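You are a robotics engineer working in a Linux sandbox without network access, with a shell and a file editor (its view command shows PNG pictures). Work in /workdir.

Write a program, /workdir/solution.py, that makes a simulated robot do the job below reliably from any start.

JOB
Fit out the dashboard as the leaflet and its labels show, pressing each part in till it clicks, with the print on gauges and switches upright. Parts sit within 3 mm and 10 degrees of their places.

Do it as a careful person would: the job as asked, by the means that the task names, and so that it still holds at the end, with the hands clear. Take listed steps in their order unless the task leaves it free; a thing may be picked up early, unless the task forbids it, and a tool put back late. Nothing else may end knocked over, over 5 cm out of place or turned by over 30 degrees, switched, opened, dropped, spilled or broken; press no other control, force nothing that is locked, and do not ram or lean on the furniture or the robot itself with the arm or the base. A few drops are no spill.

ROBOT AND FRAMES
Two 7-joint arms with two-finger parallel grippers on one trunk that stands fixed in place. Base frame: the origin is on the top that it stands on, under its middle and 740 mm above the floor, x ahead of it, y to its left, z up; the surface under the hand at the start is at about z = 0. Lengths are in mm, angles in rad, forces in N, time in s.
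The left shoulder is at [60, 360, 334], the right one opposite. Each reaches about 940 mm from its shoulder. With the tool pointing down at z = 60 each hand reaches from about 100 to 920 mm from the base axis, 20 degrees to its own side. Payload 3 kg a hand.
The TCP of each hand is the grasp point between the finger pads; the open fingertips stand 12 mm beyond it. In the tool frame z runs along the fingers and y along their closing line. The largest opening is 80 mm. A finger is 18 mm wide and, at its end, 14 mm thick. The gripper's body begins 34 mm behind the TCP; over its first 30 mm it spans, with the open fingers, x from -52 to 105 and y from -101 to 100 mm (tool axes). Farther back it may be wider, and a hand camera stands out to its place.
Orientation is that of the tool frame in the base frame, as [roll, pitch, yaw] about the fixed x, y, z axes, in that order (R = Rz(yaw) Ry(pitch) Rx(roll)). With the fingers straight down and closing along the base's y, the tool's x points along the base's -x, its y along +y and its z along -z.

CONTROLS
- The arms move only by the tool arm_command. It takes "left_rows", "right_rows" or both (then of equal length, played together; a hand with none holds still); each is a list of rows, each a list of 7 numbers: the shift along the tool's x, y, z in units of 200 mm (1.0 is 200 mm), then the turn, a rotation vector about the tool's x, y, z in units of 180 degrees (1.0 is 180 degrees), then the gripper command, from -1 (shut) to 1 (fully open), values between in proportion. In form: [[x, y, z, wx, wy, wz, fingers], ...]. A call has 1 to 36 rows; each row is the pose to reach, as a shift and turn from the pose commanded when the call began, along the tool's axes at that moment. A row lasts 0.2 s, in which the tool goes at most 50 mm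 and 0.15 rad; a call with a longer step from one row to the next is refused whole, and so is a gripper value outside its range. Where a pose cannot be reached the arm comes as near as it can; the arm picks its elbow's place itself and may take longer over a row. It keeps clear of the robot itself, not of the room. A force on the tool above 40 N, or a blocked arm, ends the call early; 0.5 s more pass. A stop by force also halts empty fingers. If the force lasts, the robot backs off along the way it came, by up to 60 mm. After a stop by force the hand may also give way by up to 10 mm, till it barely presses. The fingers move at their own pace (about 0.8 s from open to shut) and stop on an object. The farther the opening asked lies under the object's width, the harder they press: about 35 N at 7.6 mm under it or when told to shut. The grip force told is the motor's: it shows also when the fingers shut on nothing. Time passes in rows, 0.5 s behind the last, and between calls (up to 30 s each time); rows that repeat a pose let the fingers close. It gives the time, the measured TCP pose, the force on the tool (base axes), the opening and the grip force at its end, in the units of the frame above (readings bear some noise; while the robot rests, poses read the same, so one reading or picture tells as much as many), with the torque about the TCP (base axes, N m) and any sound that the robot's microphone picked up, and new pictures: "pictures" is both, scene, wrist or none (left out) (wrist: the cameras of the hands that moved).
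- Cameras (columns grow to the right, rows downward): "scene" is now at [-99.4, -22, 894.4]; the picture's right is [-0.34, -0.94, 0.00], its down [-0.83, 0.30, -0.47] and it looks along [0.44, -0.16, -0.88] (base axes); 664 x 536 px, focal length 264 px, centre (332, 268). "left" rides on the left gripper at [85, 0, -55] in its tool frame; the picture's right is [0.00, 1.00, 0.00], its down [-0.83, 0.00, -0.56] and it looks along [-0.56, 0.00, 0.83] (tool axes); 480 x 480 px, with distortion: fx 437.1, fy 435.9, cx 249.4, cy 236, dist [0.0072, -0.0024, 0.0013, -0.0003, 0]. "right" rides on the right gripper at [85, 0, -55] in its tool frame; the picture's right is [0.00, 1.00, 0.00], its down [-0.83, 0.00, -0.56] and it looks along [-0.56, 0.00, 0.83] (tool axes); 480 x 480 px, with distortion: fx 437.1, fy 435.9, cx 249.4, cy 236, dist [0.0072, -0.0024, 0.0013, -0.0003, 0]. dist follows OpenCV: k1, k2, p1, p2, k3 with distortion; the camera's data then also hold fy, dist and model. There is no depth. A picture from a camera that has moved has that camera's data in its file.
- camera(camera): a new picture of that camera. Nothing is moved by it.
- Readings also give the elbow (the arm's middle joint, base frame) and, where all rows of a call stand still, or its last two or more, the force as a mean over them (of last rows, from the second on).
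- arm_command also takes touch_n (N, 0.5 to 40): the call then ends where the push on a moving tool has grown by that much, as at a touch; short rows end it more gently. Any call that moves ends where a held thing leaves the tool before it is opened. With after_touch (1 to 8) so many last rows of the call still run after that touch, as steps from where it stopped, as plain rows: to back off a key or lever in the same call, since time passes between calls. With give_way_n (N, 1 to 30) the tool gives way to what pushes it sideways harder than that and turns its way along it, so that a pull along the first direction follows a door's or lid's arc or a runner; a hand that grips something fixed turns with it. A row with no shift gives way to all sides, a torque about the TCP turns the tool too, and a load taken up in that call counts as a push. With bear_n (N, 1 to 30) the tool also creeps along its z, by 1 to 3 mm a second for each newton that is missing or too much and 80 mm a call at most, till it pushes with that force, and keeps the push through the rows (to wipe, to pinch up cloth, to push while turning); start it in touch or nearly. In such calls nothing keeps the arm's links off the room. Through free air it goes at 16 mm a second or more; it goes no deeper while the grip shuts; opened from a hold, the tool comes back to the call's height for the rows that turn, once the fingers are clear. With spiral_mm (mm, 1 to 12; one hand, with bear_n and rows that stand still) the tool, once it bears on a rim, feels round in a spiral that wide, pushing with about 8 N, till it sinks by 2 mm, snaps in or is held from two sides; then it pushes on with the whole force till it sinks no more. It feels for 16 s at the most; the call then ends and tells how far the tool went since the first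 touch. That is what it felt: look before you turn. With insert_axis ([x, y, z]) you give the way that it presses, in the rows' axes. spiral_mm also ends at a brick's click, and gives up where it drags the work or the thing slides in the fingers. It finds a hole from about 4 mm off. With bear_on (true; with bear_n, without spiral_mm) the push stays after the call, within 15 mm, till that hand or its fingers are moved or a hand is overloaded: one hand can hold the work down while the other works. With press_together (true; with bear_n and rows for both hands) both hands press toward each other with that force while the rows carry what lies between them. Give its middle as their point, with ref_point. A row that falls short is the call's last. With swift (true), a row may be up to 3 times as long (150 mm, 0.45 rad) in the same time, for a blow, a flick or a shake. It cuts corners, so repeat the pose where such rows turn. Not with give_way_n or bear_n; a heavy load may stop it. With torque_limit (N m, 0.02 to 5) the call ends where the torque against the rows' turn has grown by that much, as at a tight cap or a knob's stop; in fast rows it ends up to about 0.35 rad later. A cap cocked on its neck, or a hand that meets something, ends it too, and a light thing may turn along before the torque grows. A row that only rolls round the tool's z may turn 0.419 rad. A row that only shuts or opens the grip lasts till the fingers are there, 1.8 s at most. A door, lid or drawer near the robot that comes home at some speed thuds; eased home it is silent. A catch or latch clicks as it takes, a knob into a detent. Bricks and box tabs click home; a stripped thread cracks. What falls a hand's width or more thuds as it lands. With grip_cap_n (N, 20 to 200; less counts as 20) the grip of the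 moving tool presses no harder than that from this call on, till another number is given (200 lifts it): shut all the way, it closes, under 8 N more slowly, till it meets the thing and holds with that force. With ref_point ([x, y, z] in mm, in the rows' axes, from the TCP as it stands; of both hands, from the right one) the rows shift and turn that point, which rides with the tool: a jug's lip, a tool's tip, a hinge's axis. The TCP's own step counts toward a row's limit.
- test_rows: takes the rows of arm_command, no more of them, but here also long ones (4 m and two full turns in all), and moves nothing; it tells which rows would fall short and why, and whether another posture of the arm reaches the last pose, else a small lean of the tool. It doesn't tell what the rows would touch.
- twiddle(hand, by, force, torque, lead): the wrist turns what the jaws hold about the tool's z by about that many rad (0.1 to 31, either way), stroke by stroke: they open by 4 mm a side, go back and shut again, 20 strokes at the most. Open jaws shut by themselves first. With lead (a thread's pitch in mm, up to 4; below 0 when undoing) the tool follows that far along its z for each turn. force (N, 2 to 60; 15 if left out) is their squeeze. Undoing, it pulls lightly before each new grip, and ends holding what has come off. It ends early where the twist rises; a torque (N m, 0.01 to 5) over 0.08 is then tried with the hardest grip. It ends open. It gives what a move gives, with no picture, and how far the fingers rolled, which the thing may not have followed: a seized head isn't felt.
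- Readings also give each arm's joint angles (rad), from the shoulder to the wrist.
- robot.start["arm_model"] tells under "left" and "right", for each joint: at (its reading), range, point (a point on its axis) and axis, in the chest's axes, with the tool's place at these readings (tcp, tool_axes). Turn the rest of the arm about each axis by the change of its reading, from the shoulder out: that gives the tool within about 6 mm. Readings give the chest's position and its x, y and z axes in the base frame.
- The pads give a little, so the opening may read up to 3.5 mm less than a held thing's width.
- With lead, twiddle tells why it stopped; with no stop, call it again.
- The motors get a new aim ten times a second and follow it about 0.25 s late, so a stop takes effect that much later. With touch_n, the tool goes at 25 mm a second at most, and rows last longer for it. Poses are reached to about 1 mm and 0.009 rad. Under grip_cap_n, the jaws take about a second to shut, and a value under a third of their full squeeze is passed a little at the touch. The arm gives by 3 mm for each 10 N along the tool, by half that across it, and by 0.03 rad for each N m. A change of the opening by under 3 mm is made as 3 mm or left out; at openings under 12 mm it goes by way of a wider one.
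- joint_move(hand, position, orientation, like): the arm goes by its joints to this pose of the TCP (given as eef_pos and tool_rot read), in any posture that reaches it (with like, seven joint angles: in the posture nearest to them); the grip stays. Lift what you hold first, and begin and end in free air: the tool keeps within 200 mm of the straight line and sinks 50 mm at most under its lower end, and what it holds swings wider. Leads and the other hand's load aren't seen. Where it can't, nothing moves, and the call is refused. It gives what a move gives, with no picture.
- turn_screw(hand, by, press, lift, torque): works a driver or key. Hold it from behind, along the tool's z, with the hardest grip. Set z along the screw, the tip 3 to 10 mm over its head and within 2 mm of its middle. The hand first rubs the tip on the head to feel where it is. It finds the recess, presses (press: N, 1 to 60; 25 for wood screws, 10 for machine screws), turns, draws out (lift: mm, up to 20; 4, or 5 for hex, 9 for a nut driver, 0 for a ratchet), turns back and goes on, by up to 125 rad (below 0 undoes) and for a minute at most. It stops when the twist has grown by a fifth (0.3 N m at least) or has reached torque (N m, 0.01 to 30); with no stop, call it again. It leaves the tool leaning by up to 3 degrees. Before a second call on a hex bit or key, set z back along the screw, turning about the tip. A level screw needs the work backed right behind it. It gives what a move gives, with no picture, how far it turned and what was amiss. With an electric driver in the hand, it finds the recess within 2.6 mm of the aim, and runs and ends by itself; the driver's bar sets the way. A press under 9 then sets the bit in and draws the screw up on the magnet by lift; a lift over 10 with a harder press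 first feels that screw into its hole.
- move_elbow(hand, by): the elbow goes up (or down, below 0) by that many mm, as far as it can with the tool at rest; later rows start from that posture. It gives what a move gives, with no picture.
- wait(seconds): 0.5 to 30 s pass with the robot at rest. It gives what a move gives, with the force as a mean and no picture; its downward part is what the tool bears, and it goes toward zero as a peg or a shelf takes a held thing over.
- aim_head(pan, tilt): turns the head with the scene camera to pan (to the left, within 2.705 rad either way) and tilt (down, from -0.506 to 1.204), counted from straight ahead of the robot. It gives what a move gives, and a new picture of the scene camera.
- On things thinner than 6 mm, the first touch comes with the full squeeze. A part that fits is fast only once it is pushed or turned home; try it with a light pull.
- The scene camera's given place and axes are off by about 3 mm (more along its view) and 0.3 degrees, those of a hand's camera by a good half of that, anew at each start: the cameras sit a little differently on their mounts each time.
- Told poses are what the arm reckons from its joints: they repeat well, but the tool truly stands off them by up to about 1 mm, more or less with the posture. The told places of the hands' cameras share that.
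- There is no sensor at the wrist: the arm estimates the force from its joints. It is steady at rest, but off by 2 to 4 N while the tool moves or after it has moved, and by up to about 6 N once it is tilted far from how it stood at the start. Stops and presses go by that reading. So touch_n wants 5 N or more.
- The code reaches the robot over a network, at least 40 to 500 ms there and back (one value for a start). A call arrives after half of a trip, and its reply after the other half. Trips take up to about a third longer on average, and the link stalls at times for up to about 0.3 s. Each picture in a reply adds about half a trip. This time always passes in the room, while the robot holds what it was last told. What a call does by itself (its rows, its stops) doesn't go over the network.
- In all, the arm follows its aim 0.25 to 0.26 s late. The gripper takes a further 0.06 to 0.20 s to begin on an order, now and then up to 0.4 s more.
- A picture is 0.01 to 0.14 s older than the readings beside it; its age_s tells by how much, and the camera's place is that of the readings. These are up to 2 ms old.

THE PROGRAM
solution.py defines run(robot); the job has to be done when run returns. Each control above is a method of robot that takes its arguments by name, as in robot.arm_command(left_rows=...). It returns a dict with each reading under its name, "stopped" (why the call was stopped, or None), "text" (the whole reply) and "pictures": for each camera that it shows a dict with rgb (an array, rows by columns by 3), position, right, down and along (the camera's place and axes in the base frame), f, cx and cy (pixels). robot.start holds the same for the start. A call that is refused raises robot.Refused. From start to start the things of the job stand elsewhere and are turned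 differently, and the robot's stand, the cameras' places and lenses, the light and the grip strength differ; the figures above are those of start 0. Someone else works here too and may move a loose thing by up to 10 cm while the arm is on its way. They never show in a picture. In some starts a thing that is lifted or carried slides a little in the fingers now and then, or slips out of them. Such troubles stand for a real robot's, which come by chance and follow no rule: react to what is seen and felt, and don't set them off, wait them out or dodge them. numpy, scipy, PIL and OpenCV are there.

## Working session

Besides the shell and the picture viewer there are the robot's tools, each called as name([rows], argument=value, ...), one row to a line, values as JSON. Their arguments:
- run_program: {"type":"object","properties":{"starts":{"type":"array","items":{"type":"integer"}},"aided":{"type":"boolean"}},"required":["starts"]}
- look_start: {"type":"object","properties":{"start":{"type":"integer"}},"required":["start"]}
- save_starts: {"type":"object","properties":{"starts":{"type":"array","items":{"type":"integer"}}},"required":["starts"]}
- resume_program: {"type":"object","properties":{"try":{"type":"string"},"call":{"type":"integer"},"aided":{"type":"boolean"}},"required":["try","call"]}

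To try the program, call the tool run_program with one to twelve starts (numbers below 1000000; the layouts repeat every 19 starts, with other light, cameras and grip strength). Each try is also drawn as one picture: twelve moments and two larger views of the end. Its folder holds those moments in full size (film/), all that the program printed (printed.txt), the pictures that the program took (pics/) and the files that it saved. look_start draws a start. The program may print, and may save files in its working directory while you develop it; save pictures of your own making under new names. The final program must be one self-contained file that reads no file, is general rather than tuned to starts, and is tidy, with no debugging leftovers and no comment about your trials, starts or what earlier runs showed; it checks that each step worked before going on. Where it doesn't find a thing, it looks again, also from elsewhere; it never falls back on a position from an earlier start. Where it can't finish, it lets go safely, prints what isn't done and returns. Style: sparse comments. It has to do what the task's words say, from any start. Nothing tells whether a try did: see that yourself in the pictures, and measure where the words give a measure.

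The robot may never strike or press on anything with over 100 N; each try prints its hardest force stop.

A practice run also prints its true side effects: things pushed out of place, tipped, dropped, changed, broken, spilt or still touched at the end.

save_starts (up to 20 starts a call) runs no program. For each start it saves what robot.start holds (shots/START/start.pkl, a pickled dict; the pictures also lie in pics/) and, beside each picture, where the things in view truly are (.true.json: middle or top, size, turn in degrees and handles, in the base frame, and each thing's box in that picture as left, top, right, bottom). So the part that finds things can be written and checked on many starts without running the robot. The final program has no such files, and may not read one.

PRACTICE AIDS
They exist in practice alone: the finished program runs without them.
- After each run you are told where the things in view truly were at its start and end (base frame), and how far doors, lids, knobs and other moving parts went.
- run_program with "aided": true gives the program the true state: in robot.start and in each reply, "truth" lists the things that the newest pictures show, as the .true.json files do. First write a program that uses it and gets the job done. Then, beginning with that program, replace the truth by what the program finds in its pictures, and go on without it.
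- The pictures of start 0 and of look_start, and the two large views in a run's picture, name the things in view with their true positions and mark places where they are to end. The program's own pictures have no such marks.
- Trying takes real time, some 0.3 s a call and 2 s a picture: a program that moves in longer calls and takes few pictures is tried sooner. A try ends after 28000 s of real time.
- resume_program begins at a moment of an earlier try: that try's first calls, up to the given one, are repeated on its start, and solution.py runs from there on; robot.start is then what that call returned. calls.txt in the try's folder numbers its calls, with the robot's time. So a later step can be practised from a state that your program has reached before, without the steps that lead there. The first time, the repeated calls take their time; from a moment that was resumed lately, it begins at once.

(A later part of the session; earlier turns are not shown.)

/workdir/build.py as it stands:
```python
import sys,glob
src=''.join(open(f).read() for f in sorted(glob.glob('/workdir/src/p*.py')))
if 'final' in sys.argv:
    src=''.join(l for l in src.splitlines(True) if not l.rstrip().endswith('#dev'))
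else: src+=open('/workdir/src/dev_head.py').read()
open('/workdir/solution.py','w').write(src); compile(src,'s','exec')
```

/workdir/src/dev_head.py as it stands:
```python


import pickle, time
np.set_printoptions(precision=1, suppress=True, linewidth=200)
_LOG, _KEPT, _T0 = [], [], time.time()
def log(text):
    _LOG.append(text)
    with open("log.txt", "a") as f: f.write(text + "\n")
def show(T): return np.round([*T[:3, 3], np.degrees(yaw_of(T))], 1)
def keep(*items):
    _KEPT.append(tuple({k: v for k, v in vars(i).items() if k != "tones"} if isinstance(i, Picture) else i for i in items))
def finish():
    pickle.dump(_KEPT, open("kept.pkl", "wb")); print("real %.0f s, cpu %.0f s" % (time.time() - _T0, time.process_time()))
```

```bash
cd /workdir && cat src/p5_world.py src/p6_job.py
```

```text
# ---------------------------------------------------------------- the things on the bench

def turns(count, whole=2 * np.pi):
    return np.arange(count) * whole / count


@dataclass(eq=False)
class Kind:
    grips: list  # (heading of the hand, width between the pads)
    height: float  # of the TCP over the foot
    depth: float  # of the seated foot under the rim
    yaws: np.ndarray  # those to tell apart in a picture
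    alike: np.ndarray  # turns that fit the seat as well
    ahead: float = 0.0  # of the TCP from the middle


GAUGE = Kind([(a, 58) for a in turns(12)], 38, 30, turns(24), turns(1))
SWITCH = Kind(list(zip(turns(4), (43, 24, 43, 24))), 37, 22, turns(24), turns(1))
FUSE = Kind([(a, 5) for a in turns(2)], 21, 6.3, turns(12, np.pi), turns(2))
LID = Kind([(a, 25) for a in turns(2)], 24, 9, turns(45, np.pi), turns(2), 42)


def round_kind(width, height, depth):
    return Kind([(a, width) for a in turns(12)], height, depth, turns(1), turns(12))


@dataclass(eq=False)
class Part:
    name: str
    kind: Kind
    shape: Shape
    rim: np.ndarray = None  # middle of its hole's rim, in the panel's frame
    pose: np.ndarray = None  # where it lies loose, if that is known
    slot: np.ndarray = None  # its place in the fuse stand
    seat: np.ndarray = None  # its pose in the panel's frame, once it is in


def parts_in_order():
    gauges = [Part(name + " gauge", GAUGE, gauge(colour), flat(u, 66))
              for name, colour, u in (("FUEL", "white", -100), ("VOLTS", "dark", -27), ("TRIM", "blue", 46))]
    switches = [Part(name + " switch", SWITCH, switch(colour)) for name, colour in SWITCH_COLOURS.items()]
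    fuses = [Part(name + " fuse", FUSE, fuse(colour)) for name, colour in FUSE_COLOURS.items()]
    return gauges + switches + fuses + [
        Part("fuse cover", LID, COVER, flat(-22.5, -78, 9)),
        Part("power outlet", round_kind(36, 43, 35), OUTLET, flat(115, 68)),
        Part("stop button", round_kind(30, 36, 26), STOP, flat(121, -8)),
        Part("outlet cap", round_kind(31, 17, 7), CAP, flat(115, 68, 9))]


def patch(T, width, length):
    return carry(T, [(x * width, y * length, 0) for x in np.linspace(-0.5, 0.5, 9) for y in np.linspace(-0.5, 0.5, 5)])


class World:
    """What is known of the bench, and the looking that keeps it up to date."""

    def __init__(self, body):
        self.body = body
        self.parts = parts_in_order()
        self.stand = Part("fuse stand", Kind([], 0, 0, turns(30, np.pi), turns(2)), STAND)
        self.board, self.labels = PANEL, []
        self.panel = self.leaflet = None
        self.bench = {}

    def of_kind(self, kind):
        return [part for part in self.parts if part.kind is kind]

    def loose(self):
        return [part for part in self.parts + [self.stand] if part.seat is None and part.slot is None]

    def things(self, without=None):
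        found = [(self.board, self.panel), (LEAFLET, self.leaflet)]
        return found + [(p.shape, p.pose) for p in self.parts + [self.stand] if p.pose is not None and p is not without]

    def picture(self, camera, data=None):
        data = data or self.body.robot.camera(camera=camera)["pictures"][camera]
        seen = self.bench.setdefault(camera, [])
        seen += bench_colour(data["rgb"])
        picture = Picture(data, np.median(seen, 0) if seen else COLOURS["bench"])
        picture.rgb = data["rgb"]  #dev
        for hand in HANDS:
            if hand != camera:
                picture.hide_balls(self.body.balls(hand))
            for corners in finger_outlines(self.body.width(hand)) if hand == camera else ():
                picture.hide(carry(self.body.tool(hand), corners))
        picture.hide_balls(MAST_BALLS[:-8])
        return picture

    def scene_pictures(self):
        """Pictures of the head camera: as it stands, then turned to either side."""
        yield self.picture("scene")
        for pan in (0.0, -0.6, 0.6):
            self.body.call("aim_head", pan=pan, tilt=1.05)
            yield self.picture("scene", self.body.readings["pictures"]["scene"])

    def find_panel(self):
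        for picture in self.scene_pictures():
            for _, T in picture.search(PANEL, flat(0, 0, PANEL_TOP), np.array([450.0, 0]), 520, turns(48), count=1):
                T, found = picture.fit(PANEL, T, np.array([8, 8, 1, 0, 0, 0.06]))
                guesses = itertools.product((-90, 0, 90), (160, 210, 260), [-PANEL_TOP], (-0.28, -0.1, 0.1, 0.28))
                fits = [picture.fit(LEAFLET, T @ flat(*guess), np.array([30, 20, 1, 0, 0, 0.07]), [(PANEL, T)])
                        for guess in guesses]
                leaflet, outline = max(fits, key=lambda fit: fit[1])
                if found > 0.6 and outline > 0.3:
                    self.panel, self.leaflet = T, leaflet
                    self.fence()
                    return picture
        raise Trouble("the dashboard and its leaflet are not in view")

    def fence(self):
        """Tells the arms what to keep clear of: the wall and its tin, the leaflet, and all that lies low."""
        floor = raised(self.panel, -PANEL_TOP)
        self.body.walls = [box(floor, (4000, 200, 4000), (0, 570, 0))]
        self.body.tall = [box(self.leaflet @ pose(turn=(-0.471, 0, 0)), (424, 14, 301), (0, 4, 148)),
                          box(self.leaflet, (424, 100, 160), (0, 143, 80)), box(floor, (110, 110, 125), (-670, 350, 62))]
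        self.body.low = [box(floor, (4000, 4000, 90)), box(self.panel, (300, 216, 56))]

    def read_panel(self, picture):
        """Measures the panel closely and reads which colour belongs in which column."""
        T, found = picture.fit(PANEL, self.panel, np.array([6, 6, 1.5, 0, 0, 0.015]))
        rows = ((SWITCH, SWITCH_COLOURS, -50, (22, 3), -8, 0), (FUSE, FUSE_COLOURS, -100, (24, 10.5), -78, 9))
        if found < 0.45 or not picture.shows(carry(T, [(u, row[2], 0) for u in COLUMNS for row in rows])).all():
            return False
        for kind, colours, v, (width, length), hole, rim in rows:
            patches = [patch(T @ flat(u, v), width - 2, length - 2) for u in COLUMNS]
            columns = picture.colours(patches, list(colours.values()))
            for part, colour in zip(self.of_kind(kind), colours.values()):
                part.rim = flat(COLUMNS[columns[colour]], hole, rim)
                self.labels.append((label(colour, width, length), flat(COLUMNS[columns[colour]], v)))
        shift = flat(*(T - self.panel)[:2, 3])
        for part in self.loose():
            part.pose = None if part.pose is None else shift @ part.pose
        self.panel, self.leaflet = T, shift @ self.leaflet
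        self.rebuild()
        self.fence()
        return True

    def rebuild(self):
        seated = [(part.shape, part.seat) for part in self.parts if part.seat is not None and part.kind is not LID]
        self.board = joined([(PANEL, np.eye(4))] + self.labels + seated, 3)

    def on_bench(self, places):
        v = (places - self.panel[:2, 3]) @ self.panel[:2, 1]
        return (v > -385) & (v < 450)

    def survey(self, picture, wanted, centres, radius):
        """Looks for the wanted parts; each thing seen goes to the part that it is most like."""
        picture = copy.deepcopy(picture)
        picture.hide(carry(self.panel, PANEL.corners))
        picture.hide(carry(self.leaflet, LEAFLET.corners))
        found = [(likeness + part.shape.radius / 1500, part, T) for part in wanted for centre in centres
                 for likeness, T in picture.search(part.shape, np.eye(4), centre, radius,
                                                   part.kind.yaws[::2] + yaw_of(self.panel), self.on_bench)]
        for likeness, part, T in sorted(found, key=lambda one: -one[0]):
            spine = np.outer(np.linspace(-0.5, 0.5, 9), (max(part.shape.size[0] - part.shape.size[1], 0), 0, 0))
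            balls = np.column_stack([carry(T, spine + part.shape.middle), np.full(9, 8)])
            if part.pose is None and likeness > 0.7 and clearance(balls, self.things()) > 0:
                part.pose = self.facing(part, T)

    def survey_scene(self, picture):
        wanted = [part for part in self.loose() if part.pose is None and part.kind is not FUSE]
        self.survey(picture, wanted, carry(self.panel, [(-340, 0, 0), (340, 0, 0)]), 320)

    def facing(self, part, T):
        """Of the poses that look alike, the one that is turned least from the panel."""
        return min((T @ flat(0, 0, 0, a) for a in part.kind.alike), key=lambda A: abs(wrap(yaw_of(A) - yaw_of(self.panel))))

    def measure(self, picture, part, radius):
        """Finds a loose part closely within radius of where it was; tells whether it is there."""
        shape, yaws = part.shape, part.kind.yaws + yaw_of(self.panel)
        held = [(p.shape, p.slot) for p in self.parts if p.slot is not None] if part is self.stand else []
        others = [] if held else self.things(part)
        for likeness, T in picture.search(shape, np.eye(4), part.pose[:3, 3], radius, yaws, count=1 + (radius > 50)):
            spread = np.array([2.5, 2.5, 1.5, 0, 0, 0.7 * np.ptp(yaws) / len(yaws)])
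            T, found = picture.fit(shape, self.facing(part, T), spread, others)
            if held:
                T, _ = picture.fit(joined([(shape, np.eye(4))] + held), T, spread / 2)
            log(f"  see {part.name} like {likeness:.2f} found {found:.2f} at {show(T)} moved {norm((T - part.pose)[:2, 3]):.1f}")  #dev
            if likeness > 0.7 and found > 0.4:
                part.pose = T
                for inside in self.parts if held else ():
                    inside.pose = inside.pose if inside.slot is None else T @ inside.slot
                return True
        return False

    def read_stand(self, picture):
        """Reads which fuse is in which slot of the stand."""
        patches = [patch(self.stand.pose @ raised(slot, 18.7), 17, 3) for slot in STAND_SLOTS]
        if not picture.shows(np.array(patches)).all():
            return False
        slots = picture.colours(patches, list(FUSE_COLOURS.values()))
        log(f"  stand {slots}")  #dev
        for part, colour in zip(self.of_kind(FUSE), FUSE_COLOURS.values()):
            part.slot = STAND_SLOTS[slots[colour]]
            part.pose = self.stand.pose @ part.slot
        return True


# ---------------------------------------------------------------- the job

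HOVER = 78.0  # height of a carried part's foot over the bench
LEANS = np.radians([0, 12, -12, 24, -24, 36, -33, 48, 56])
CAMERA = pose((85, 0, -55), (0, -0.59, 0))


@dataclass
class Way:
    """How a hand gets at a thing: its grasp in the thing's frame, and the postures above and at it."""
    cost: float
    hand: str
    grasp: np.ndarray
    width: float
    opening: float
    postures: np.ndarray


class Job:
    def __init__(self, robot):
        self.body = Body(robot)
        self.world = World(self.body)
        self.reached = {}

    # ---- planning

    def reach(self, hand, *poses):
        key = hand, np.round(np.array(poses) * (30, 30, 30, 1)).astype(int).tobytes()
        if key not in self.reached:
            self.reached[key] = self.body.reach(hand, poses)
        return self.reached[key]

    def hand_room(self, T, opening, things):
        """Room round the hand on its way down to a pose."""
        balls = tool_balls(opening)
        balls = np.vstack([np.column_stack([carry(raised(T, up), balls[:, :3]), balls[:, 3]]) for up in (0, 12, 24, 40)])
        return min(clearance(balls, things), (balls[:, 2] - balls[:, 3]).min() + 3)

    def on_bench(self, part, T, hand, grasp, width):
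        """The way to take a part up or put it down at a pose on the bench, if there is one."""
        things = self.world.things(part)
        if part.slot is not None:
            things = [thing for thing in things if thing[0] is not STAND] + [(STAND, raised(self.world.stand.pose, -3))]
        room, opening = max((min(self.hand_room(T @ grasp, width + extra, things), extra / 2), width + extra)
                            for extra in (16, 11, 7))
        found = room > 1 and self.reach(hand, raised(T @ grasp, HOVER), T @ grasp)
        return found and Way(found[0] + 6 / room, hand, grasp, width, opening, found[1])

    def depth_held(self, part, rim, grasp, width):
        """How deep a part can go in before the opening fingers would touch its neighbours."""
        for depth in np.append(np.arange(part.kind.depth, 2, -1.5), 0):
            if self.hand_room(raised(rim, -depth) @ grasp, width + 6, self.world.things(part)) > 1:
                return depth
        return 0

    def at_seat(self, part, rim, hand, grasp, width):
        depth = self.depth_held(part, rim, grasp, width)
        found = depth >= min(8, part.kind.depth / 2) and self.reach(hand, self.over(rim) @ grasp, raised(rim, -depth) @ grasp)
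        return found and Way(found[0] + 1 - depth / part.kind.depth, hand, grasp, width, width + 6, found[1])

    @staticmethod
    def over(rim):
        return raised(rim, HOVER + 14 - rim[2, 3])

    def takes(self, part, T, lean):
        """The ways to take a part up with this lean of the hand, the cheapest first."""
        kind, found = part.kind, []
        for hand, (heading, width) in itertools.product(HANDS, kind.grips):
            grasp = flat(0, 0, 0, heading) @ tool_down((-kind.ahead, 0, kind.height), 0, lean)
            way = self.on_bench(part, T, hand, grasp, width)
            if way:
                way.cost += 4 * abs(lean) + 0.25 * norm(way.postures[0] - self.body.joints(hand))
                found.append(way)
        return sorted(found, key=lambda way: way.cost)

    def direct(self, part, T, leans):
        """The best (cost, way to take, way to seat, rim) for a part that lies at T; None if there is none."""
        best = None
        for lean in leans:
            if best and best[0] < 4 * abs(lean) + 3:
                break
            for take, turn in itertools.product(self.takes(part, T, lean), part.kind.alike):
                if best and take.cost + 0.5 > best[0]:
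                    break
                rim = self.world.panel @ part.rim @ flat(0, 0, 0, turn)
                put = self.at_seat(part, rim, take.hand, take.grasp, take.width)
                if put:
                    cost = take.cost + put.cost + 0.25 * norm(put.postures[0] - take.postures[0])
                    cost += 3 * (len(part.kind.alike) == 2 and turn > 0)
                    if not best or cost < best[0]:
                        best = cost, take, put, rim
        return best

    def relay(self, part):
        """Like direct, but to a free spot on the bench from which the part can go straight to its seat."""
        floor = raised(self.world.panel, -PANEL_TOP)
        spots = [floor @ flat(u, v) for u in range(-500, 501, 40) for v in range(-260, 181, 40)]
        spots = [T for T in spots if clearance(np.array([[*T[:2, 3], 20, 0]]), self.world.things(part)) > part.shape.radius + 12]
        spots.sort(key=lambda T: norm((T - part.pose)[:2, 3]) + norm((T - self.world.panel)[:2, 3]) * 1.5)
        onward = {}
        for lean in LEANS:
            for take, (k, spot) in itertools.product(self.takes(part, part.pose, lean)[:4], enumerate(spots[:30])):
                for yaw in (0, 0.6, -0.6):
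                    T = spot @ flat(0, 0, 0, yaw)
                    put = self.on_bench(part, T, take.hand, take.grasp, take.width)
                    if put and (k, yaw) not in onward:
                        onward[k, yaw] = self.direct(part, T, LEANS[:1])
                    if put and onward[k, yaw]:
                        return take.cost + put.cost + onward[k, yaw][0] + 2, take, put, T
        return None

    # ---- looking

    def view(self, target, distance):
        """A hand's picture of a point from steeply above."""
        found = []
        for hand, heading, lean in itertools.product(HANDS, turns(12), (0.5, 0.2)):
            T = tool_down((0, 0, 0), heading, lean)
            T[:3, 3] = target - carry(T @ CAMERA, (0, -0.0, distance))
            way = self.reach(hand, T)
            if way and self.body.room(hand, way[1], self.body.fixed_balls(OTHER[hand]), True)[0] > 0:
                found.append((way[0] + 0.25 * norm(way[1][0] - self.body.joints(hand)) - 2 * lean, hand, way[1]))
        for _, hand, postures in sorted(found, key=lambda one: one[0])[:4]:
            try:
                self.body.approach(hand, postures)
            except Trouble as trouble:
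                log(f"  view: {trouble}")  #dev
                continue
            yield self.world.picture(hand)

    def prepare(self):
        world = self.world
        world.survey_scene(world.find_panel())
        log("found " + ", ".join(p.name for p in world.loose() if p.pose is None and p.kind is not FUSE) + " missing")  #dev
        if not any(world.read_panel(picture) for picture in self.view(carry(world.panel, (-15, -30, 0)), 340)):
            raise Trouble("the panel's labels cannot be read")
        log(f"panel {show(world.panel)}")  #dev
        self.reached.clear()

    def locate(self, part):
        world = self.world
        if part.kind is FUSE and all(p.slot is None and p.seat is None for p in world.of_kind(FUSE)):
            self.locate(world.stand)
            for picture in self.view(world.stand.pose[:3, 3], 300):
                if world.measure(picture, world.stand, 110) and world.read_stand(picture):
                    return
        if part.pose is not None:
            return
        for picture in world.scene_pictures():
            world.survey_scene(picture)
            if part.pose is not None:
                return
        raise Trouble(f"the {part.name} is not in view")

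    # ---- handling

    def take(self, part, way):
        """Looks at a part from above and takes it; gives its pose in the hand, or None if it lies elsewhere."""
        body, world, hand = self.body, self.world, way.hand
        body.grip(hand, way.opening)
        body.approach(hand, way.postures)
        picture, expected = world.picture(hand), part.pose
        sought = world.stand if part.slot is not None else part
        if not (world.measure(picture, sought, 22) or world.measure(picture, sought, 120)):
            sought.pose = None
            raise Trouble(f"the {sought.name} is not where it was")
        for other in world.loose():
            if other is not sought and other.pose is not None and picture.shows(carry(other.pose, other.shape.corners)).all():
                world.measure(picture, other, 22)
        target = part.pose @ way.grasp
        change = inv(expected @ way.grasp) @ target
        if norm(change[:3, 3]) > 15 or norm(turn_of(change)) > 0.15 or not self.on_bench(part, part.pose, hand, way.grasp, way.width):
            return None
        stopped = body.slide(hand, raised(target, part.shape.size[2] - part.kind.height + 22))
        stopped = stopped or body.slide(hand, target, 4, touch_n=8)
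        if not stopped:
            body.grip(hand, 0)
        hold = inv(body.tool(hand)) @ part.pose
        log(f"  grip {body.width(hand)} of {way.width} off {(inv(body.tool(hand)) @ target)[:3, 3].round(1)} {stopped}")  #dev
        if stopped or abs(body.width(hand) - way.width + 1) > 3.2:
            body.grip(hand, way.opening)
            body.slide(hand, raised(target, HOVER))
            raise Trouble(f"the fingers missed the {part.name}")
        hold[1, 3] = inv(way.grasp)[1, 3]
        part.pose = part.slot = None
        body.load[hand] = np.array([(*carry(hold, (x, 0, part.shape.middle[2])), min(part.shape.radius, 18))
                                    for x in np.linspace(-0.4, 0.4, 7) * part.shape.size[0]])
        width = body.width(hand)
        body.slide(hand, raised(body.tool(hand), 14), 5)
        body.slide(hand, raised(target, HOVER))
        if body.width(hand) < width - 2:
            raise Trouble(f"the {part.name} slipped out")
        return hold

    def let_go(self, hand, opening):
        self.body.grip(hand, opening)
        self.body.load[hand] = np.zeros((0, 4))

    def set_down(self, part, hold, way, T):
        body, hand = self.body, way.hand
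        body.approach(hand, way.postures)
        hold = self.in_hand(self.world.picture(hand), part, hand, hold)
        body.slide(hand, raised(T, 8) @ inv(hold))
        body.slide(hand, raised(T, -3) @ inv(hold), 1.2, touch_n=5)
        part.pose = body.tool(hand) @ hold
        self.let_go(hand, way.opening)
        body.slide(hand, raised(body.tool(hand), HOVER))

    def in_hand(self, picture, part, hand, hold):
        tool = self.body.tool(hand)
        spread = np.array([2.5, 0.7, 2.5, 0.01, 0.05, 0.02 * (len(part.kind.yaws) > 1)])
        if part.kind is FUSE:
            spread *= 0.4
        T, found = picture.fit(part.shape, tool @ hold, spread, self.world.things(), tool)
        rel = inv(tool) @ T @ inv(hold)  #dev
        log(f"  hand found {found:.2f} shift {rel[:3, 3].round(1)} turn {np.degrees(turn_of(rel)).round(1)} width {self.body.width(hand)}")  #dev
        keep("hand", part.name, picture, tool, hold, T, self.world.panel, self.body.width(hand))  #dev
        return inv(tool) @ T if found > 0.3 else hold

    def insert(self, part, hold, way, rim):
        body, world, hand, kind = self.body, self.world, way.hand, part.kind
        body.approach(hand, way.postures)
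        if body.width(hand) < way.width - 4:
            raise Trouble(f"the {part.name} slipped out")
        picture, tool = world.picture(hand), body.tool(hand)
        hold = self.in_hand(picture, part, hand, hold)
        panel, found = picture.fit(world.board, world.panel, np.array([1.5, 1.5, 1.5, 0.004, 0.004, 0.005]),
                                   [(part.shape, tool @ hold)], rim)
        rim = (panel if found > 0.3 else world.panel) @ inv(world.panel) @ rim
        log(f"  hole found {found:.2f} shift {(rim - world.panel @ part.rim)[:3, 3].round(1)}")  #dev
        grasp, clicks = inv(hold), body.clicks
        room = self.depth_held(part, rim, grasp, body.width(hand))

        def depth():
            return rim[2, 3] - (body.tool(hand) @ hold)[2, 3]

        body.slide(hand, raised(rim, 9) @ grasp, 12, touch_n=8)
        stopped = body.slide(hand, raised(rim, 3) @ grasp, 1.5, touch_n=6)
        log(f"  aim off {(inv(rim) @ body.tool(hand) @ hold)[:3, 3].round(1)} {stopped[:30]}")  #dev
        stopped = body.slide(hand, raised(rim, -room) @ grasp, 1.2, touch_n=6)
        log(f"  in {depth():.1f} of {room} off {(inv(rim) @ body.tool(hand) @ hold)[:2, 3].round(1)} clicks {body.clicks - clicks} {stopped[:30]}")  #dev
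        if depth() < 2.5:
            stopped = body.stay(hand, 3, bear_n=10, spiral_mm=4, insert_axis=(-body.tool(hand)[2, :3]).tolist())
            log(f"  spiral {depth():.1f} off {(inv(rim) @ body.tool(hand) @ hold)[:2, 3].round(1)} clicks {body.clicks - clicks} {stopped[:30]}")  #dev
        if depth() < 2.5:
            raise Trouble(f"the {part.name} does not go in")
        if body.clicks == clicks and room == kind.depth:
            body.slide(hand, raised(body.tool(hand), depth() - room - 5), 1, touch_n=14)
            log(f"  push {depth():.1f} clicks {body.clicks - clicks}")  #dev
        proud = kind.depth - depth()
        self.let_go(hand, body.width(hand) + 6)
        seat = raised(rim, -kind.depth)
        top = carry(seat, (0, 0, part.shape.size[2]))
        if body.clicks == clicks:
            self.press(hand, top, proud, clicks)
        body.slide(hand, raised(body.tool(hand), way.postures is None or self.over(rim)[2, 3] + kind.height - body.tool(hand)[2, 3]))
        if body.clicks == clicks:
            raise Trouble(f"the {part.name} did not click")
        part.seat = raised(part.rim, -kind.depth) @ flat(0, 0, 0, round((yaw_of(rim) - yaw_of(world.panel)) / np.pi) * np.pi)
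        world.rebuild()

    def press(self, hand, top, proud, clicks):
        """Presses a part home with the shut fingertips; top is where its top will be then."""
        body = self.body
        T = body.tool(hand)
        corner = T[:3, :3] @ (-7 * np.clip(8 * T[2, 0], -1, 1), 0, 12)
        body.slide(hand, raised(T, max(top[2] + proud + 8 - corner[2] - T[2, 3], 0)), 10)
        body.grip(hand, 0)
        T[:3, 3] = top - corner
        body.slide(hand, raised(T, proud + 3), 10)
        for force in (22, 34):
            stopped = body.slide(hand, raised(T, -force / 3), 1, touch_n=force)
            log(f"  press {force}: top {(body.tool(hand) - T)[2, 3]:.1f} clicks {body.clicks - clicks} {stopped[:40]}")  #dev
            if body.clicks > clicks:
                return

    def fit_part(self, part):
        for attempt in range(8):
            self.locate(part)
            plan = self.direct(part, part.pose, LEANS)
            seated = plan is not None and (plan[0] < 14 or part.kind is FUSE)
            if not seated:
                other = self.relay(part)
                seated = plan is not None and (other is None or plan[0] < other[0])
                plan = plan if seated else other
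            if plan is None:
                raise Trouble(f"the {part.name} is out of reach")
            cost, take, put, goal = plan
            log(f"{part.name}: t {self.body.readings['time_s']:.0f} {take.hand} cost {cost:.1f} head {np.degrees(yaw_of(take.grasp)) + 180:.0f} lean {np.degrees(np.arcsin(-take.grasp[2, 0])):.0f} {'' if seated else 'RELAY'}")  #dev
            hold = self.take(part, take)
            if hold is None:
                continue
            if seated:
                return self.insert(part, hold, put, goal)
            self.set_down(part, hold, put, goal)
        raise Trouble(f"the {part.name} could not be taken")


def run(robot):
    job = Job(robot)
    try:
        job.prepare()
        for part in job.world.parts:
            job.fit_part(part)
    except Trouble as trouble:
        print("Stopped:", trouble)
    finally:  #dev
        finish()  #dev
    print("Not done:", [part.name for part in job.world.parts if part.seat is None])
```

```bash
cd /workdir && cat dev.py t10.py t9.py; cat shots/0/pics/*scene*.true.json | head -c 5000
```

```text
import pickle, json, time, sys, glob
exec(compile(''.join(open(f).read() for f in sorted(glob.glob('/workdir/src/p*.py')))+open('/workdir/src/dev_head.py').read(),'/workdir/solution.py','exec'))
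def log(t): print(t)
np.set_printoptions(precision=1,suppress=True,linewidth=200)
def start(s): return pickle.load(open(f'/workdir/shots/{s}/start.pkl','rb'))
def save(n,rgb): cv2.imwrite('/workdir/v/'+n+'.png',np.ascontiguousarray(rgb[:,:,::-1]) if rgb.ndim==3 else rgb)
def tool_of(d):
    R=np.column_stack([d['right'],d['down'],d['along']])@inv(np.column_stack([[0,1,0],[-0.8307,0,-0.5567],[-0.5567,0,0.8307]]))
    T=np.eye(4); T[:3,:3]=Rotation.from_matrix(R).as_matrix(); T[:3,3]=np.array(d['position'])-T[:3,:3]@(85,0,-55); return T
def pic_of(d,opening=80,bench=None):
    b=bench_colour(d['rgb'])[0] if bench is None else bench
    p=Picture(d,b); p.rgb=d['rgb']
    if 'dist' in d:
        for c in finger_outlines(opening): p.hide(carry(tool_of(d),c))
    return p
def overlay(p,items,k=2,others=(),crop=None):
    im=cv2.resize(p.rgb,None,fx=k,fy=k,interpolation=cv2.INTER_CUBIC); al=[]
    for shape,T in items:
        _,px,_,_=p.edges(shape,T,others); al.append(px)
        for x,y in px: cv2.circle(im,(int(((x+.5)*k-.5)*16),int(((y+.5)*k-.5)*16)),14,(255,0,255),-1,cv2.LINE_AA,4)
    if crop:
        c=(p.project(carry(items[0][1],items[0][0].middle))*k).astype(int); im=np.pad(im,((crop*2,)*2,(crop*2,)*2,(0,0))); c=np.clip(c,-crop,np.array(p.clear.shape[::-1])*k+crop)+crop*2
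        im=im[c[1]-crop:c[1]+crop,c[0]-crop:c[0]+crop]
    return im
def mosaic(ims,n,name='a'):
    ims=ims+[ims[0]*0]*(-len(ims)%n); save(name,np.vstack([np.hstack(ims[i:i+n]) for i in range(0,len(ims),n)]))
def xyz(T): return np.round([*T[:3,3],np.degrees(yaw_of(T))],1)
class Fake:
    class Refused(Exception): pass
    def __init__(s,st): s.start=st
def truth(s):
    d={}
    for f in glob.glob(f'/workdir/shots/{s}/pics/*.true.json'):
        for t in json.load(open(f)).get('things',[]): d[(t['name'],tuple(t['centre']))]=t
    return list(d.values())
from dev import *
class F(Fake):
    def camera(s,camera): return s.start
for s in map(int,sys.argv[1:]):
    j=Job(F(start(s))); w=j.world; t=time.time(); w.survey_scene(w.find_panel())
    for k,u in enumerate(COLUMNS): w.of_kind(SWITCH)[k].rim=flat(u,-8); w.of_kind(FUSE)[k].rim=flat(u,-78,9); f=w.of_kind(FUSE)[k]; f.slot=STAND_SLOTS[k]; f.pose=w.stand.pose@f.slot
    line=''
    for p in w.parts:
        t=time.time()
        if p.pose is None: line+=' [?]'; continue
        if p.kind is SWITCH and abs(wrap(yaw_of(p.pose)-yaw_of(w.panel)))>1.57: p.pose=p.pose@flat(0,0,0,np.pi)
        if p.kind is GAUGE: p.pose=flat(*p.pose[:3,3],yaw_of(w.panel))
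        plan=j.direct(p,p.pose,LEANS); tag=''
        if not plan or plan[0]>14:
            o=j.relay(p) if p.kind is not FUSE else None
            if o and (not plan or o[0]<plan[0]): plan=o; tag='R'
        if plan: line+=' %s%s%d/%d:%.0f'%(tag,plan[1].hand[0],(np.degrees(yaw_of(plan[1].grasp))+180.5)%360,np.round(np.degrees(np.arcsin(-plan[1].grasp[2,0]))),plan[0])
        else: line+=' [X %s %s]'%(p.name,xyz(p.pose))
        if time.time()-t>8: line+='(%.0fs)'%(time.time()-t)
        p.pose=p.slot=None; p.seat=raised(p.rim,-p.kind.depth); w.rebuild()
    print(s,line,flush=True)
from dev import *
R=pickle.load(open('pl.pkl','rb')); I=np.eye(4)
Y=lambda n,full=2*np.pi: np.arange(n)*full/n
PARTS=[('gauge',c,gauge(c),Y(1)) for c in ('white','dark','blue')]+[('switch',c,switch(c),Y(12)) for c in SWITCH_COLOURS.values()]+[('cover','',COVER,Y(36,np.pi)),('stand','',Shape(STAND),Y(24,np.pi)),('outlet','',OUTLET,Y(1)),('stop','',STOP,Y(1)),('cap','',CAP,Y(1))]
ims=[];out={}
for s in map(int,sys.argv[1:]):
    st=start(s); b=Body(Fake(st)); p=pic_of(st['pictures']['scene']); P,L=R[s]; t=time.time()
    for h in HANDS: p.hide_balls(b.balls(h))
    p.hide_balls(MAST_BALLS); p.hide(carry(P,PANEL.corners)); p.hide(carry(L,LEAFLET.corners))
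    def allowed(xy):
        uv=(xy-P[:2,3])@P[:2,:2]; return (uv[...,1]>-370)&(uv[...,1]<420)
    C=[]
    for k,(n,c,sh,ys) in enumerate(PARTS):
        for u in (-340,340): C+=[(l,k,T) for l,T in p.search(sh,I,carry(P,(u,0,0)),320,ys+yaw_of(P),allowed)]
    C.sort(key=lambda c:-c[0]); got={}; nxt={}
    for l,k,T in C:
        sh=PARTS[k][2]; pts=carry(T,np.linspace(-1,1,9)[:,None]*(max(sh.size[0]-sh.size[1],0)/2,0,0)+(0,0,10))
        if clearance(np.column_stack([pts,np.full(9,8)]),[(PARTS[j][2],got[j][1]) for j in got])>0:
            if k not in got: got[k]=(l,T)
            else: nxt.setdefault(k,l)
    tr=truth(s); line=''; out[s]=got
    for k in range(len(PARTS)):
        if k not in got: line+=' --'; continue
        l,T=got[k]; d=[norm(np.array(t['centre'][:2])-T[:2,3]) for t in tr if PARTS[k][0] in t['name'] and not(PARTS[k][0]=='outlet' and 'cap' in t['name'])]
        line+=' %2d/%2d'%(l*100,nxt.get(k,0)*100)+('!' if d and min(d)>14 else ' ')
    print('%2d'%s,line,'%.0fs'%(time.time()-t))
    im=cv2.resize(p.rgb,None,fx=2,fy=2)
    for k,(l,T) in got.items():
        x,y=(p.project(T[:3,3])*2).astype(int); cv2.putText(im,PARTS[k][0][:3]+PARTS[k][1][:2],(x+8,y+5),0,.4,(255,255,0),1); cv2.circle(im,(x,y),2,(255,0,255),-1)
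    x,y=(p.project(P[:3,3])*2).astype(int); ims.append(np.pad(im,((300,300),(300,300),(0,0)))[y+60:y+620,x+90:x+490])
mosaic(ims[:15],5); pickle.dump(out,open('found%s.pkl'%sys.argv[1],'wb'))
{"time_s": 0.0, "things": [{"name": "fuel gauge", "centre": [213.0, 57.0, 20.0], "size": [58.0, 58.0, 40.0], "yaw": -62.0, "tilt": 0, "foot_top_z": [0.0, 40.0], "box": [270, 309, 288, 328]}, {"name": "volt gauge", "centre": [365.0, -52.0, 20.0], "size": [58.0, 58.0, 40.0], "yaw": -32.0, "tilt": 0, "foot_top_z": [0.0, 40.0], "box": [289, 262, 305, 280]}, {"name": "trim gauge", "centre": [263.0, -12.0, 20.0], "size": [58.0, 58.0, 40.0], "yaw": -48.0, "tilt": 0, "foot_top_z": [0.0, 40.0], "box": [286, 290, 303, 308]}, {"name": "rocker switch", "centre": [310.0, -129.0, 18.0], "size": [25.0, 47.0, 36.0], "yaw": -73.0, "tilt": 0, "foot_top_z": [0.0, 37.0], "box": [316, 270, 329, 285]}, {"name": "blade fuse", "centre": [506.0, -614.0, 19.0], "size": [19.0, 5.0, 19.0], "yaw": -12.0, "tilt": 0, "foot_top_z": [10.0, 29.0]}, {"name": "rocker switch", "centre": [245.0, -168.0, 18.0], "size": [25.0, 47.0, 36.0], "yaw": -16.0, "tilt": 0, "foot_top_z": [0.0, 37.0], "box": [332, 285, 346, 295]}, {"name": "blade fuse", "centre": [612.0, -636.0, 19.0], "size": [19.0, 5.0, 19.0], "yaw": -12.0, "tilt": 0, "foot_top_z": [10.0, 29.0]}, {"name": "rocker switch", "centre": [236.0, -99.0, 18.0], "size": [25.0, 47.0, 36.0], "yaw": -39.0, "tilt": 0, "foot_top_z": [0.0, 37.0], "box": [314, 292, 328, 304]}, {"name": "blade fuse", "centre": [436.0, -599.0, 19.0], "size": [19.0, 5.0, 19.0], "yaw": -12.0, "tilt": 0, "foot_top_z": [10.0, 29.0]}, {"name": "rocker switch", "centre": [155.0, -176.0, 18.0], "size": [25.0, 47.0, 36.0], "yaw": -22.0, "tilt": 0, "foot_top_z": [0.0, 37.0], "box": [343, 307, 357, 317]}, {"name":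 "blade fuse", "centre": [577.0, -629.0, 19.0], "size": [19.0, 5.0, 19.0], "yaw": -12.0, "tilt": 0, "foot_top_z": [10.0, 29.0]}, {"name": "rocker switch", "centre": [166.0, -28.0, 18.0], "size": [25.0, 47.0, 36.0], "yaw": -20.0, "tilt": 0, "foot_top_z": [0.0, 37.0], "box": [300, 319, 315, 328]}, {"name": "blade fuse", "centre": [471.0, -607.0, 19.0], "size": [19.0, 5.0, 19.0], "yaw": -12.0, "tilt": 0, "foot_top_z": [10.0, 29.0]}, {"name": "rocker switch", "centre": [71.0, -131.0, 18.0], "size": [25.0, 47.0, 36.0], "yaw": -20.0, "tilt": 0, "foot_top_z": [0.0, 37.0], "box": [339, 335, 354, 344]}, {"name": "blade fuse", "centre": [541.0, -621.0, 19.0], "size": [19.0, 5.0, 19.0], "yaw": -12.0, "tilt": 0, "foot_top_z": [10.0, 29.0]}, {"name": "fuse cover", "centre": [638.0, -516.0, 13.0], "size": [231.0, 25.0, 26.0], "yaw": -40.0, "tilt": 0, "foot_top_z": [0.0, 26.0], "box": [371, 169, 391, 208]}]}
```

View /workdir/start0/pics/000_scene.png

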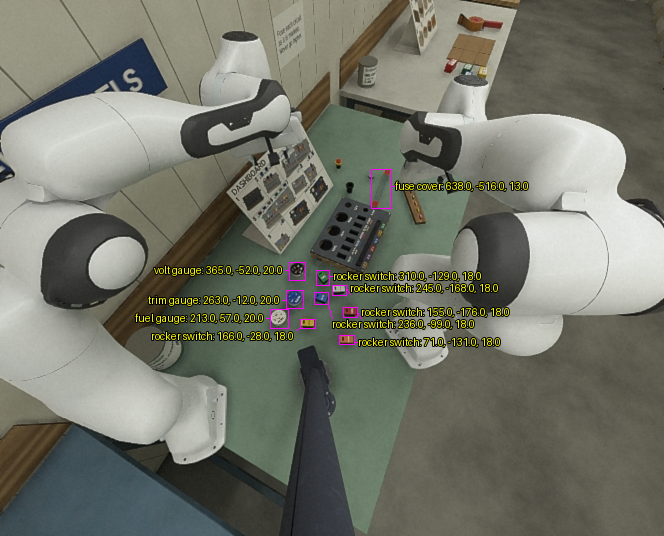

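```bash
cd /workdir && python build.py && (nohup python t10.py 1 2 3 4 5 6 7 8 9 10 11 12 13 14 15 16 17 18 > o1.txt 2>&1 &) ; sleep 1; echo ok
```

```text
ok
```

run_program(starts=[0])

```text
start 0: the program ran to its end; ended at 58 s after 29 calls; force stops 0; side effects: none; picture: runs/013_start0/film.png
truly, at the start (base frame, mm): fuel gauge middle [213.0, 57.0, 20.0], turned -62.0 degrees; volt gauge middle [365.0, -52.0, 20.0], turned -32.0 degrees; trim gauge middle [263.0, -12.0, 20.0], turned -48.0 degrees; rocker switch middle [310.0, -129.0, 18.0], turned -73.0 degrees; blade fuse middle [506.0, -614.0, 19.0], turned -12.0 degrees; rocker switch middle [245.0, -168.0, 18.0], turned -16.0 degrees; blade fuse middle [612.0, -636.0, 19.0], turned -12.0 degrees; rocker switch middle [236.0, -99.0, 18.0], turned -39.0 degrees; blade fuse middle [436.0, -599.0, 19.0], turned -12.0 degrees; rocker switch middle [155.0, -176.0, 18.0], turned -22.0 degrees; blade fuse middle [577.0, -629.0, 19.0], turned -12.0 degrees; rocker switch middle [166.0, -28.0, 18.0], turned -20.0 degrees; blade fuse middle [471.0, -607.0, 19.0], turned -12.0 degrees; rocker switch middle [71.0, -131.0, 18.0], turned -20.0 degrees; blade fuse middle [541.0, -621.0, 19.0], turned -12.0 degrees; fuse cover middle [638.0, -516.0, 13.0], turned -40.0 degrees
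truly, at the end (base frame, mm): fuel gauge middle [425.0, -183.0, 36.0], turned -48.0 degrees; volt gauge middle [365.0, -52.0, 20.0], turned -32.0 degrees; trim gauge middle [263.0, -12.0, 20.0], turned -48.0 degrees; rocker switch middle [310.0, -129.0, 18.0], turned -73.0 degrees; rocker switch middle [245.0, -168.0, 18.0], turned -16.0 degrees; rocker switch middle [236.0, -99.0, 18.0], turned -39.0 degrees; rocker switch middle [155.0, -176.0, 18.0], turned -22.0 degrees; rocker switch middle [166.0, -28.0, 18.0], turned -20.0 degrees; rocker switch middle [71.0, -131.0, 18.0], turned -20.0 degrees; fuse cover middle [638.0, -516.0, 13.0], turned -40.0 degrees; stop button middle [846.0, -392.0, 22.0], turned -58.0 degrees; panel leaflet middle [678.0, -106.0, 133.0], turned -49.0 degrees
Stopped: the VOLTS gauge is not where it was
real 78 s, cpu 10 s
Not done: ['VOLTS gauge', 'TRIM gauge', 'NAV switch', 'ANCHOR switch', 'BILGE switch', 'HORN switch', 'DECK switch', 'PUMP switch', '5 A fuse', '3 A fuse', '10 A fuse', '15 A fuse', '20 A fuse', '30 A fuse', 'fuse cover', 'power outlet', 'stop button', 'outlet cap']
```

```bash
cd /workdir && cat runs/013_start0/log.txt; ls runs/013_start0 runs/013_start0/pics; cat runs/013_start0/calls.txt | cut -c1-200; cat o1.txt
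```

```text
found  missing
panel [ 448.6 -300.4   44.9  -45. ]
FUEL gauge: t 9 right cost 2.2 head 180 lean 0 
  see FUEL gauge like 0.86 found 0.95 at [214.4  56.6  -1.2 -59.3] moved 6.6
FUEL gauge: t 17 right cost 1.9 head 180 lean 0 
  see FUEL gauge like 0.88 found 0.87 at [214.2  56.6  -1.2 -59.1] moved 0.3
  grip 57.1 of 58 off [0.3 0.8 0.1] 
    unlike right [0.33, -0.0, -0.33, 0.0, 0.0, 0.0, -0.0]
  hand found 0.72 shift [-0.1  0.1  0.3] turn [-0.  -0.4  0.5] width 57.1
  hole found 0.70 shift [ 0.4 -0.4 -0.3]
  aim off [0.  0.2 3.2] 
  in 24.0 of 24.0 off [ 0.4 -0.6] clicks 0 
  press 22: top 0.9 clicks 1 stopped in row 17 (right hand): the forc
VOLTS gauge: t 54 right cost 1.4 head 180 lean 0 
  see VOLTS gauge like 0.54 found 0.86 at [365.3 -52.6  -1.8 -29.5] moved 3.7
  see VOLTS gauge like 0.54 found 0.86 at [365.3 -52.6  -1.8 -29.5] moved 3.7
  see VOLTS gauge like 0.50 found 0.08 at [271.9 -91.7   0.1  87.4] moved 103.7
runs/013_start0:
calls.txt
film
film.png
kept.pkl
log.txt
pics
printed.txt
solution.py

runs/013_start0/pics:
000_left.json
000_left.png
000_right.json
000_right.png
000_scene.json
000_scene.png
001_scene.json
001_scene.png
004_right.json
004_right.png
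009_right.json
009_right.png
012_right.json
012_right.png
021_right.json
021_right.png
037_right.json
037_right.png
1 0.2 s camera
2 9.0 s joint_move
3 9.2 s camera
4 11.1 s arm_command
5 13.9 s joint_move
6 16.7 s joint_move
7 17.0 s camera
8 18.8 s arm_command
9 20.9 s joint_move
10 21.1 s camera
11 22.9 s arm_command
12 25.1 s arm_command
13 27.3 s arm_command
14 28.7 s arm_command
15 30.1 s arm_command
16 32.8 s joint_move
17 33.1 s camera
18 35.6 s arm_command
19 37.2 s arm_command
20 42.6 s arm_command
21 44.0 s arm_command
22 45.4 s arm_command
23 47.2 s arm_command
24 48.2 s arm_command
25 52.6 s arm_command
26 54.0 s arm_command
27 56.0 s arm_command
28 57.5 s joint_move
29 57.8 s camera
1  l60/0:2 l60/0:2 r120/0:2 l0/0:1 l0/0:1 l0/0:2 l0/0:2 r180/0:3 r90/-48:6 r0/-36:5 r0/-12:4 r0/-12:3 r0/0:3 r0/0:2 r0/0:2 r180/0:3 r60/0:1 r120/0:3 r90/0:2
2  r240/12:5 l60/0:2 r60/0:2 l0/0:1 l180/24:5 l0/0:2 l270/12:4 r180/0:2 l180/-24:5 r0/-36:6 r0/-24:5 r0/-12:4 r0/0:3 r0/0:3 r0/0:4 r180/0:3 r120/0:2 r120/0:2 r150/0:2
3  l30/0:2 l60/0:2 r120/0:2 l0/0:1 l180/12:4 l0/0:2 l270/0:3 l180/-12:3 r180/12:4 r0/-24:5 r0/-12:4 r0/-12:3 r0/0:3 r0/0:2 r0/0:2 r180/0:2 r30/0:1 r120/0:2 r60/0:1
4  l60/0:2 l60/0:2 r120/0:2 l90/0:2 [X ANCHOR switch [ 704.3 -445.7    0.  -104.9]] l0/0:2 l0/0:2 r180/0:2 r180/0:3 r0/-24:5 r0/-12:5 r0/-12:4 r0/0:3 r0/0:2 r0/0:2 r180/0:3 r90/0:1 r60/0:2 r90/0:2
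5  r210/0:2 l60/0:2 r150/0:2 l90/0:2 l0/0:1 l0/0:2 l0/0:2 r180/0:3 r180/-12:4 r0/-24:5 r0/-12:4 r0/-12:4 r0/0:3 r0/0:2 r0/0:2 r180/0:2 r60/0:1 r90/0:2 r60/0:2
6  r270/12:4 l60/0:2 r150/0:2 l0/0:1 l270/0:3 l0/0:1 l270/12:4 l180/-12:3 l180/-24:5 r0/-24:5 r0/-24:4 r0/-12:4 r0/0:3 r0/0:2 r0/0:2 r180/0:4 r120/0:2 r60/0:2 r60/0:1
7  r210/0:3 l30/0:2 r120/0:2 l0/0:1 r0/0:2 l0/0:2 l0/0:2 r180/0:2 l0/24:5 r0/-24:5 r0/-12:4 r0/-12:3 r0/0:2 r0/0:2 r0/0:2 r180/0:3 r90/0:2 r60/0:3 r60/0:1
8  l60/0:2 l60/0:2 r180/0:2 l0/0:1 l0/0:1 l0/0:2 l270/12:4 r180/0:2 r180/0:3 r0/-24:5 r0/-12:4 r0/-12:4 r0/0:3 r0/0:2 r0/0:2 r180/0:2 r120/0:2 r120/0:2 r150/0:1
9  l0/-24:5 l60/0:2 r60/0:2 l90/0:2 l0/0:1 l270/0:2 l0/0:2 r180/0:2 [X PUMP switch [ 104.2 -246.7    0.   -74.6]] r0/-36:5 r0/-24:4 r0/-12:3 r0/0:3 r0/0:2 r0/0:2 r180/0:2 r30/0:1 r60/0:1 r30/0:1
10  r240/24:5 l60/0:2 r150/0:2 l90/0:2 l270/0:2 l0/0:1 l270/0:3 r180/0:3 l180/-12:6 r0/-36:5 r0/-24:5 r0/-12:4 r0/0:3 r0/0:2 r0/0:2 r180/0:3 r60/0:1 r60/0:2 r60/0:1
11  r90/0:2 l60/0:2 r120/0:2 l270/0:2 l270/0:3 l0/0:1 l0/0:2 r180/0:2 l180/-24:6 r0/-24:5 r0/-12:4 r0/-12:3 r0/0:3 r0/0:2 r0/0:2 r180/0:2 r60/0:1 r60/0:2 r60/0:2
```

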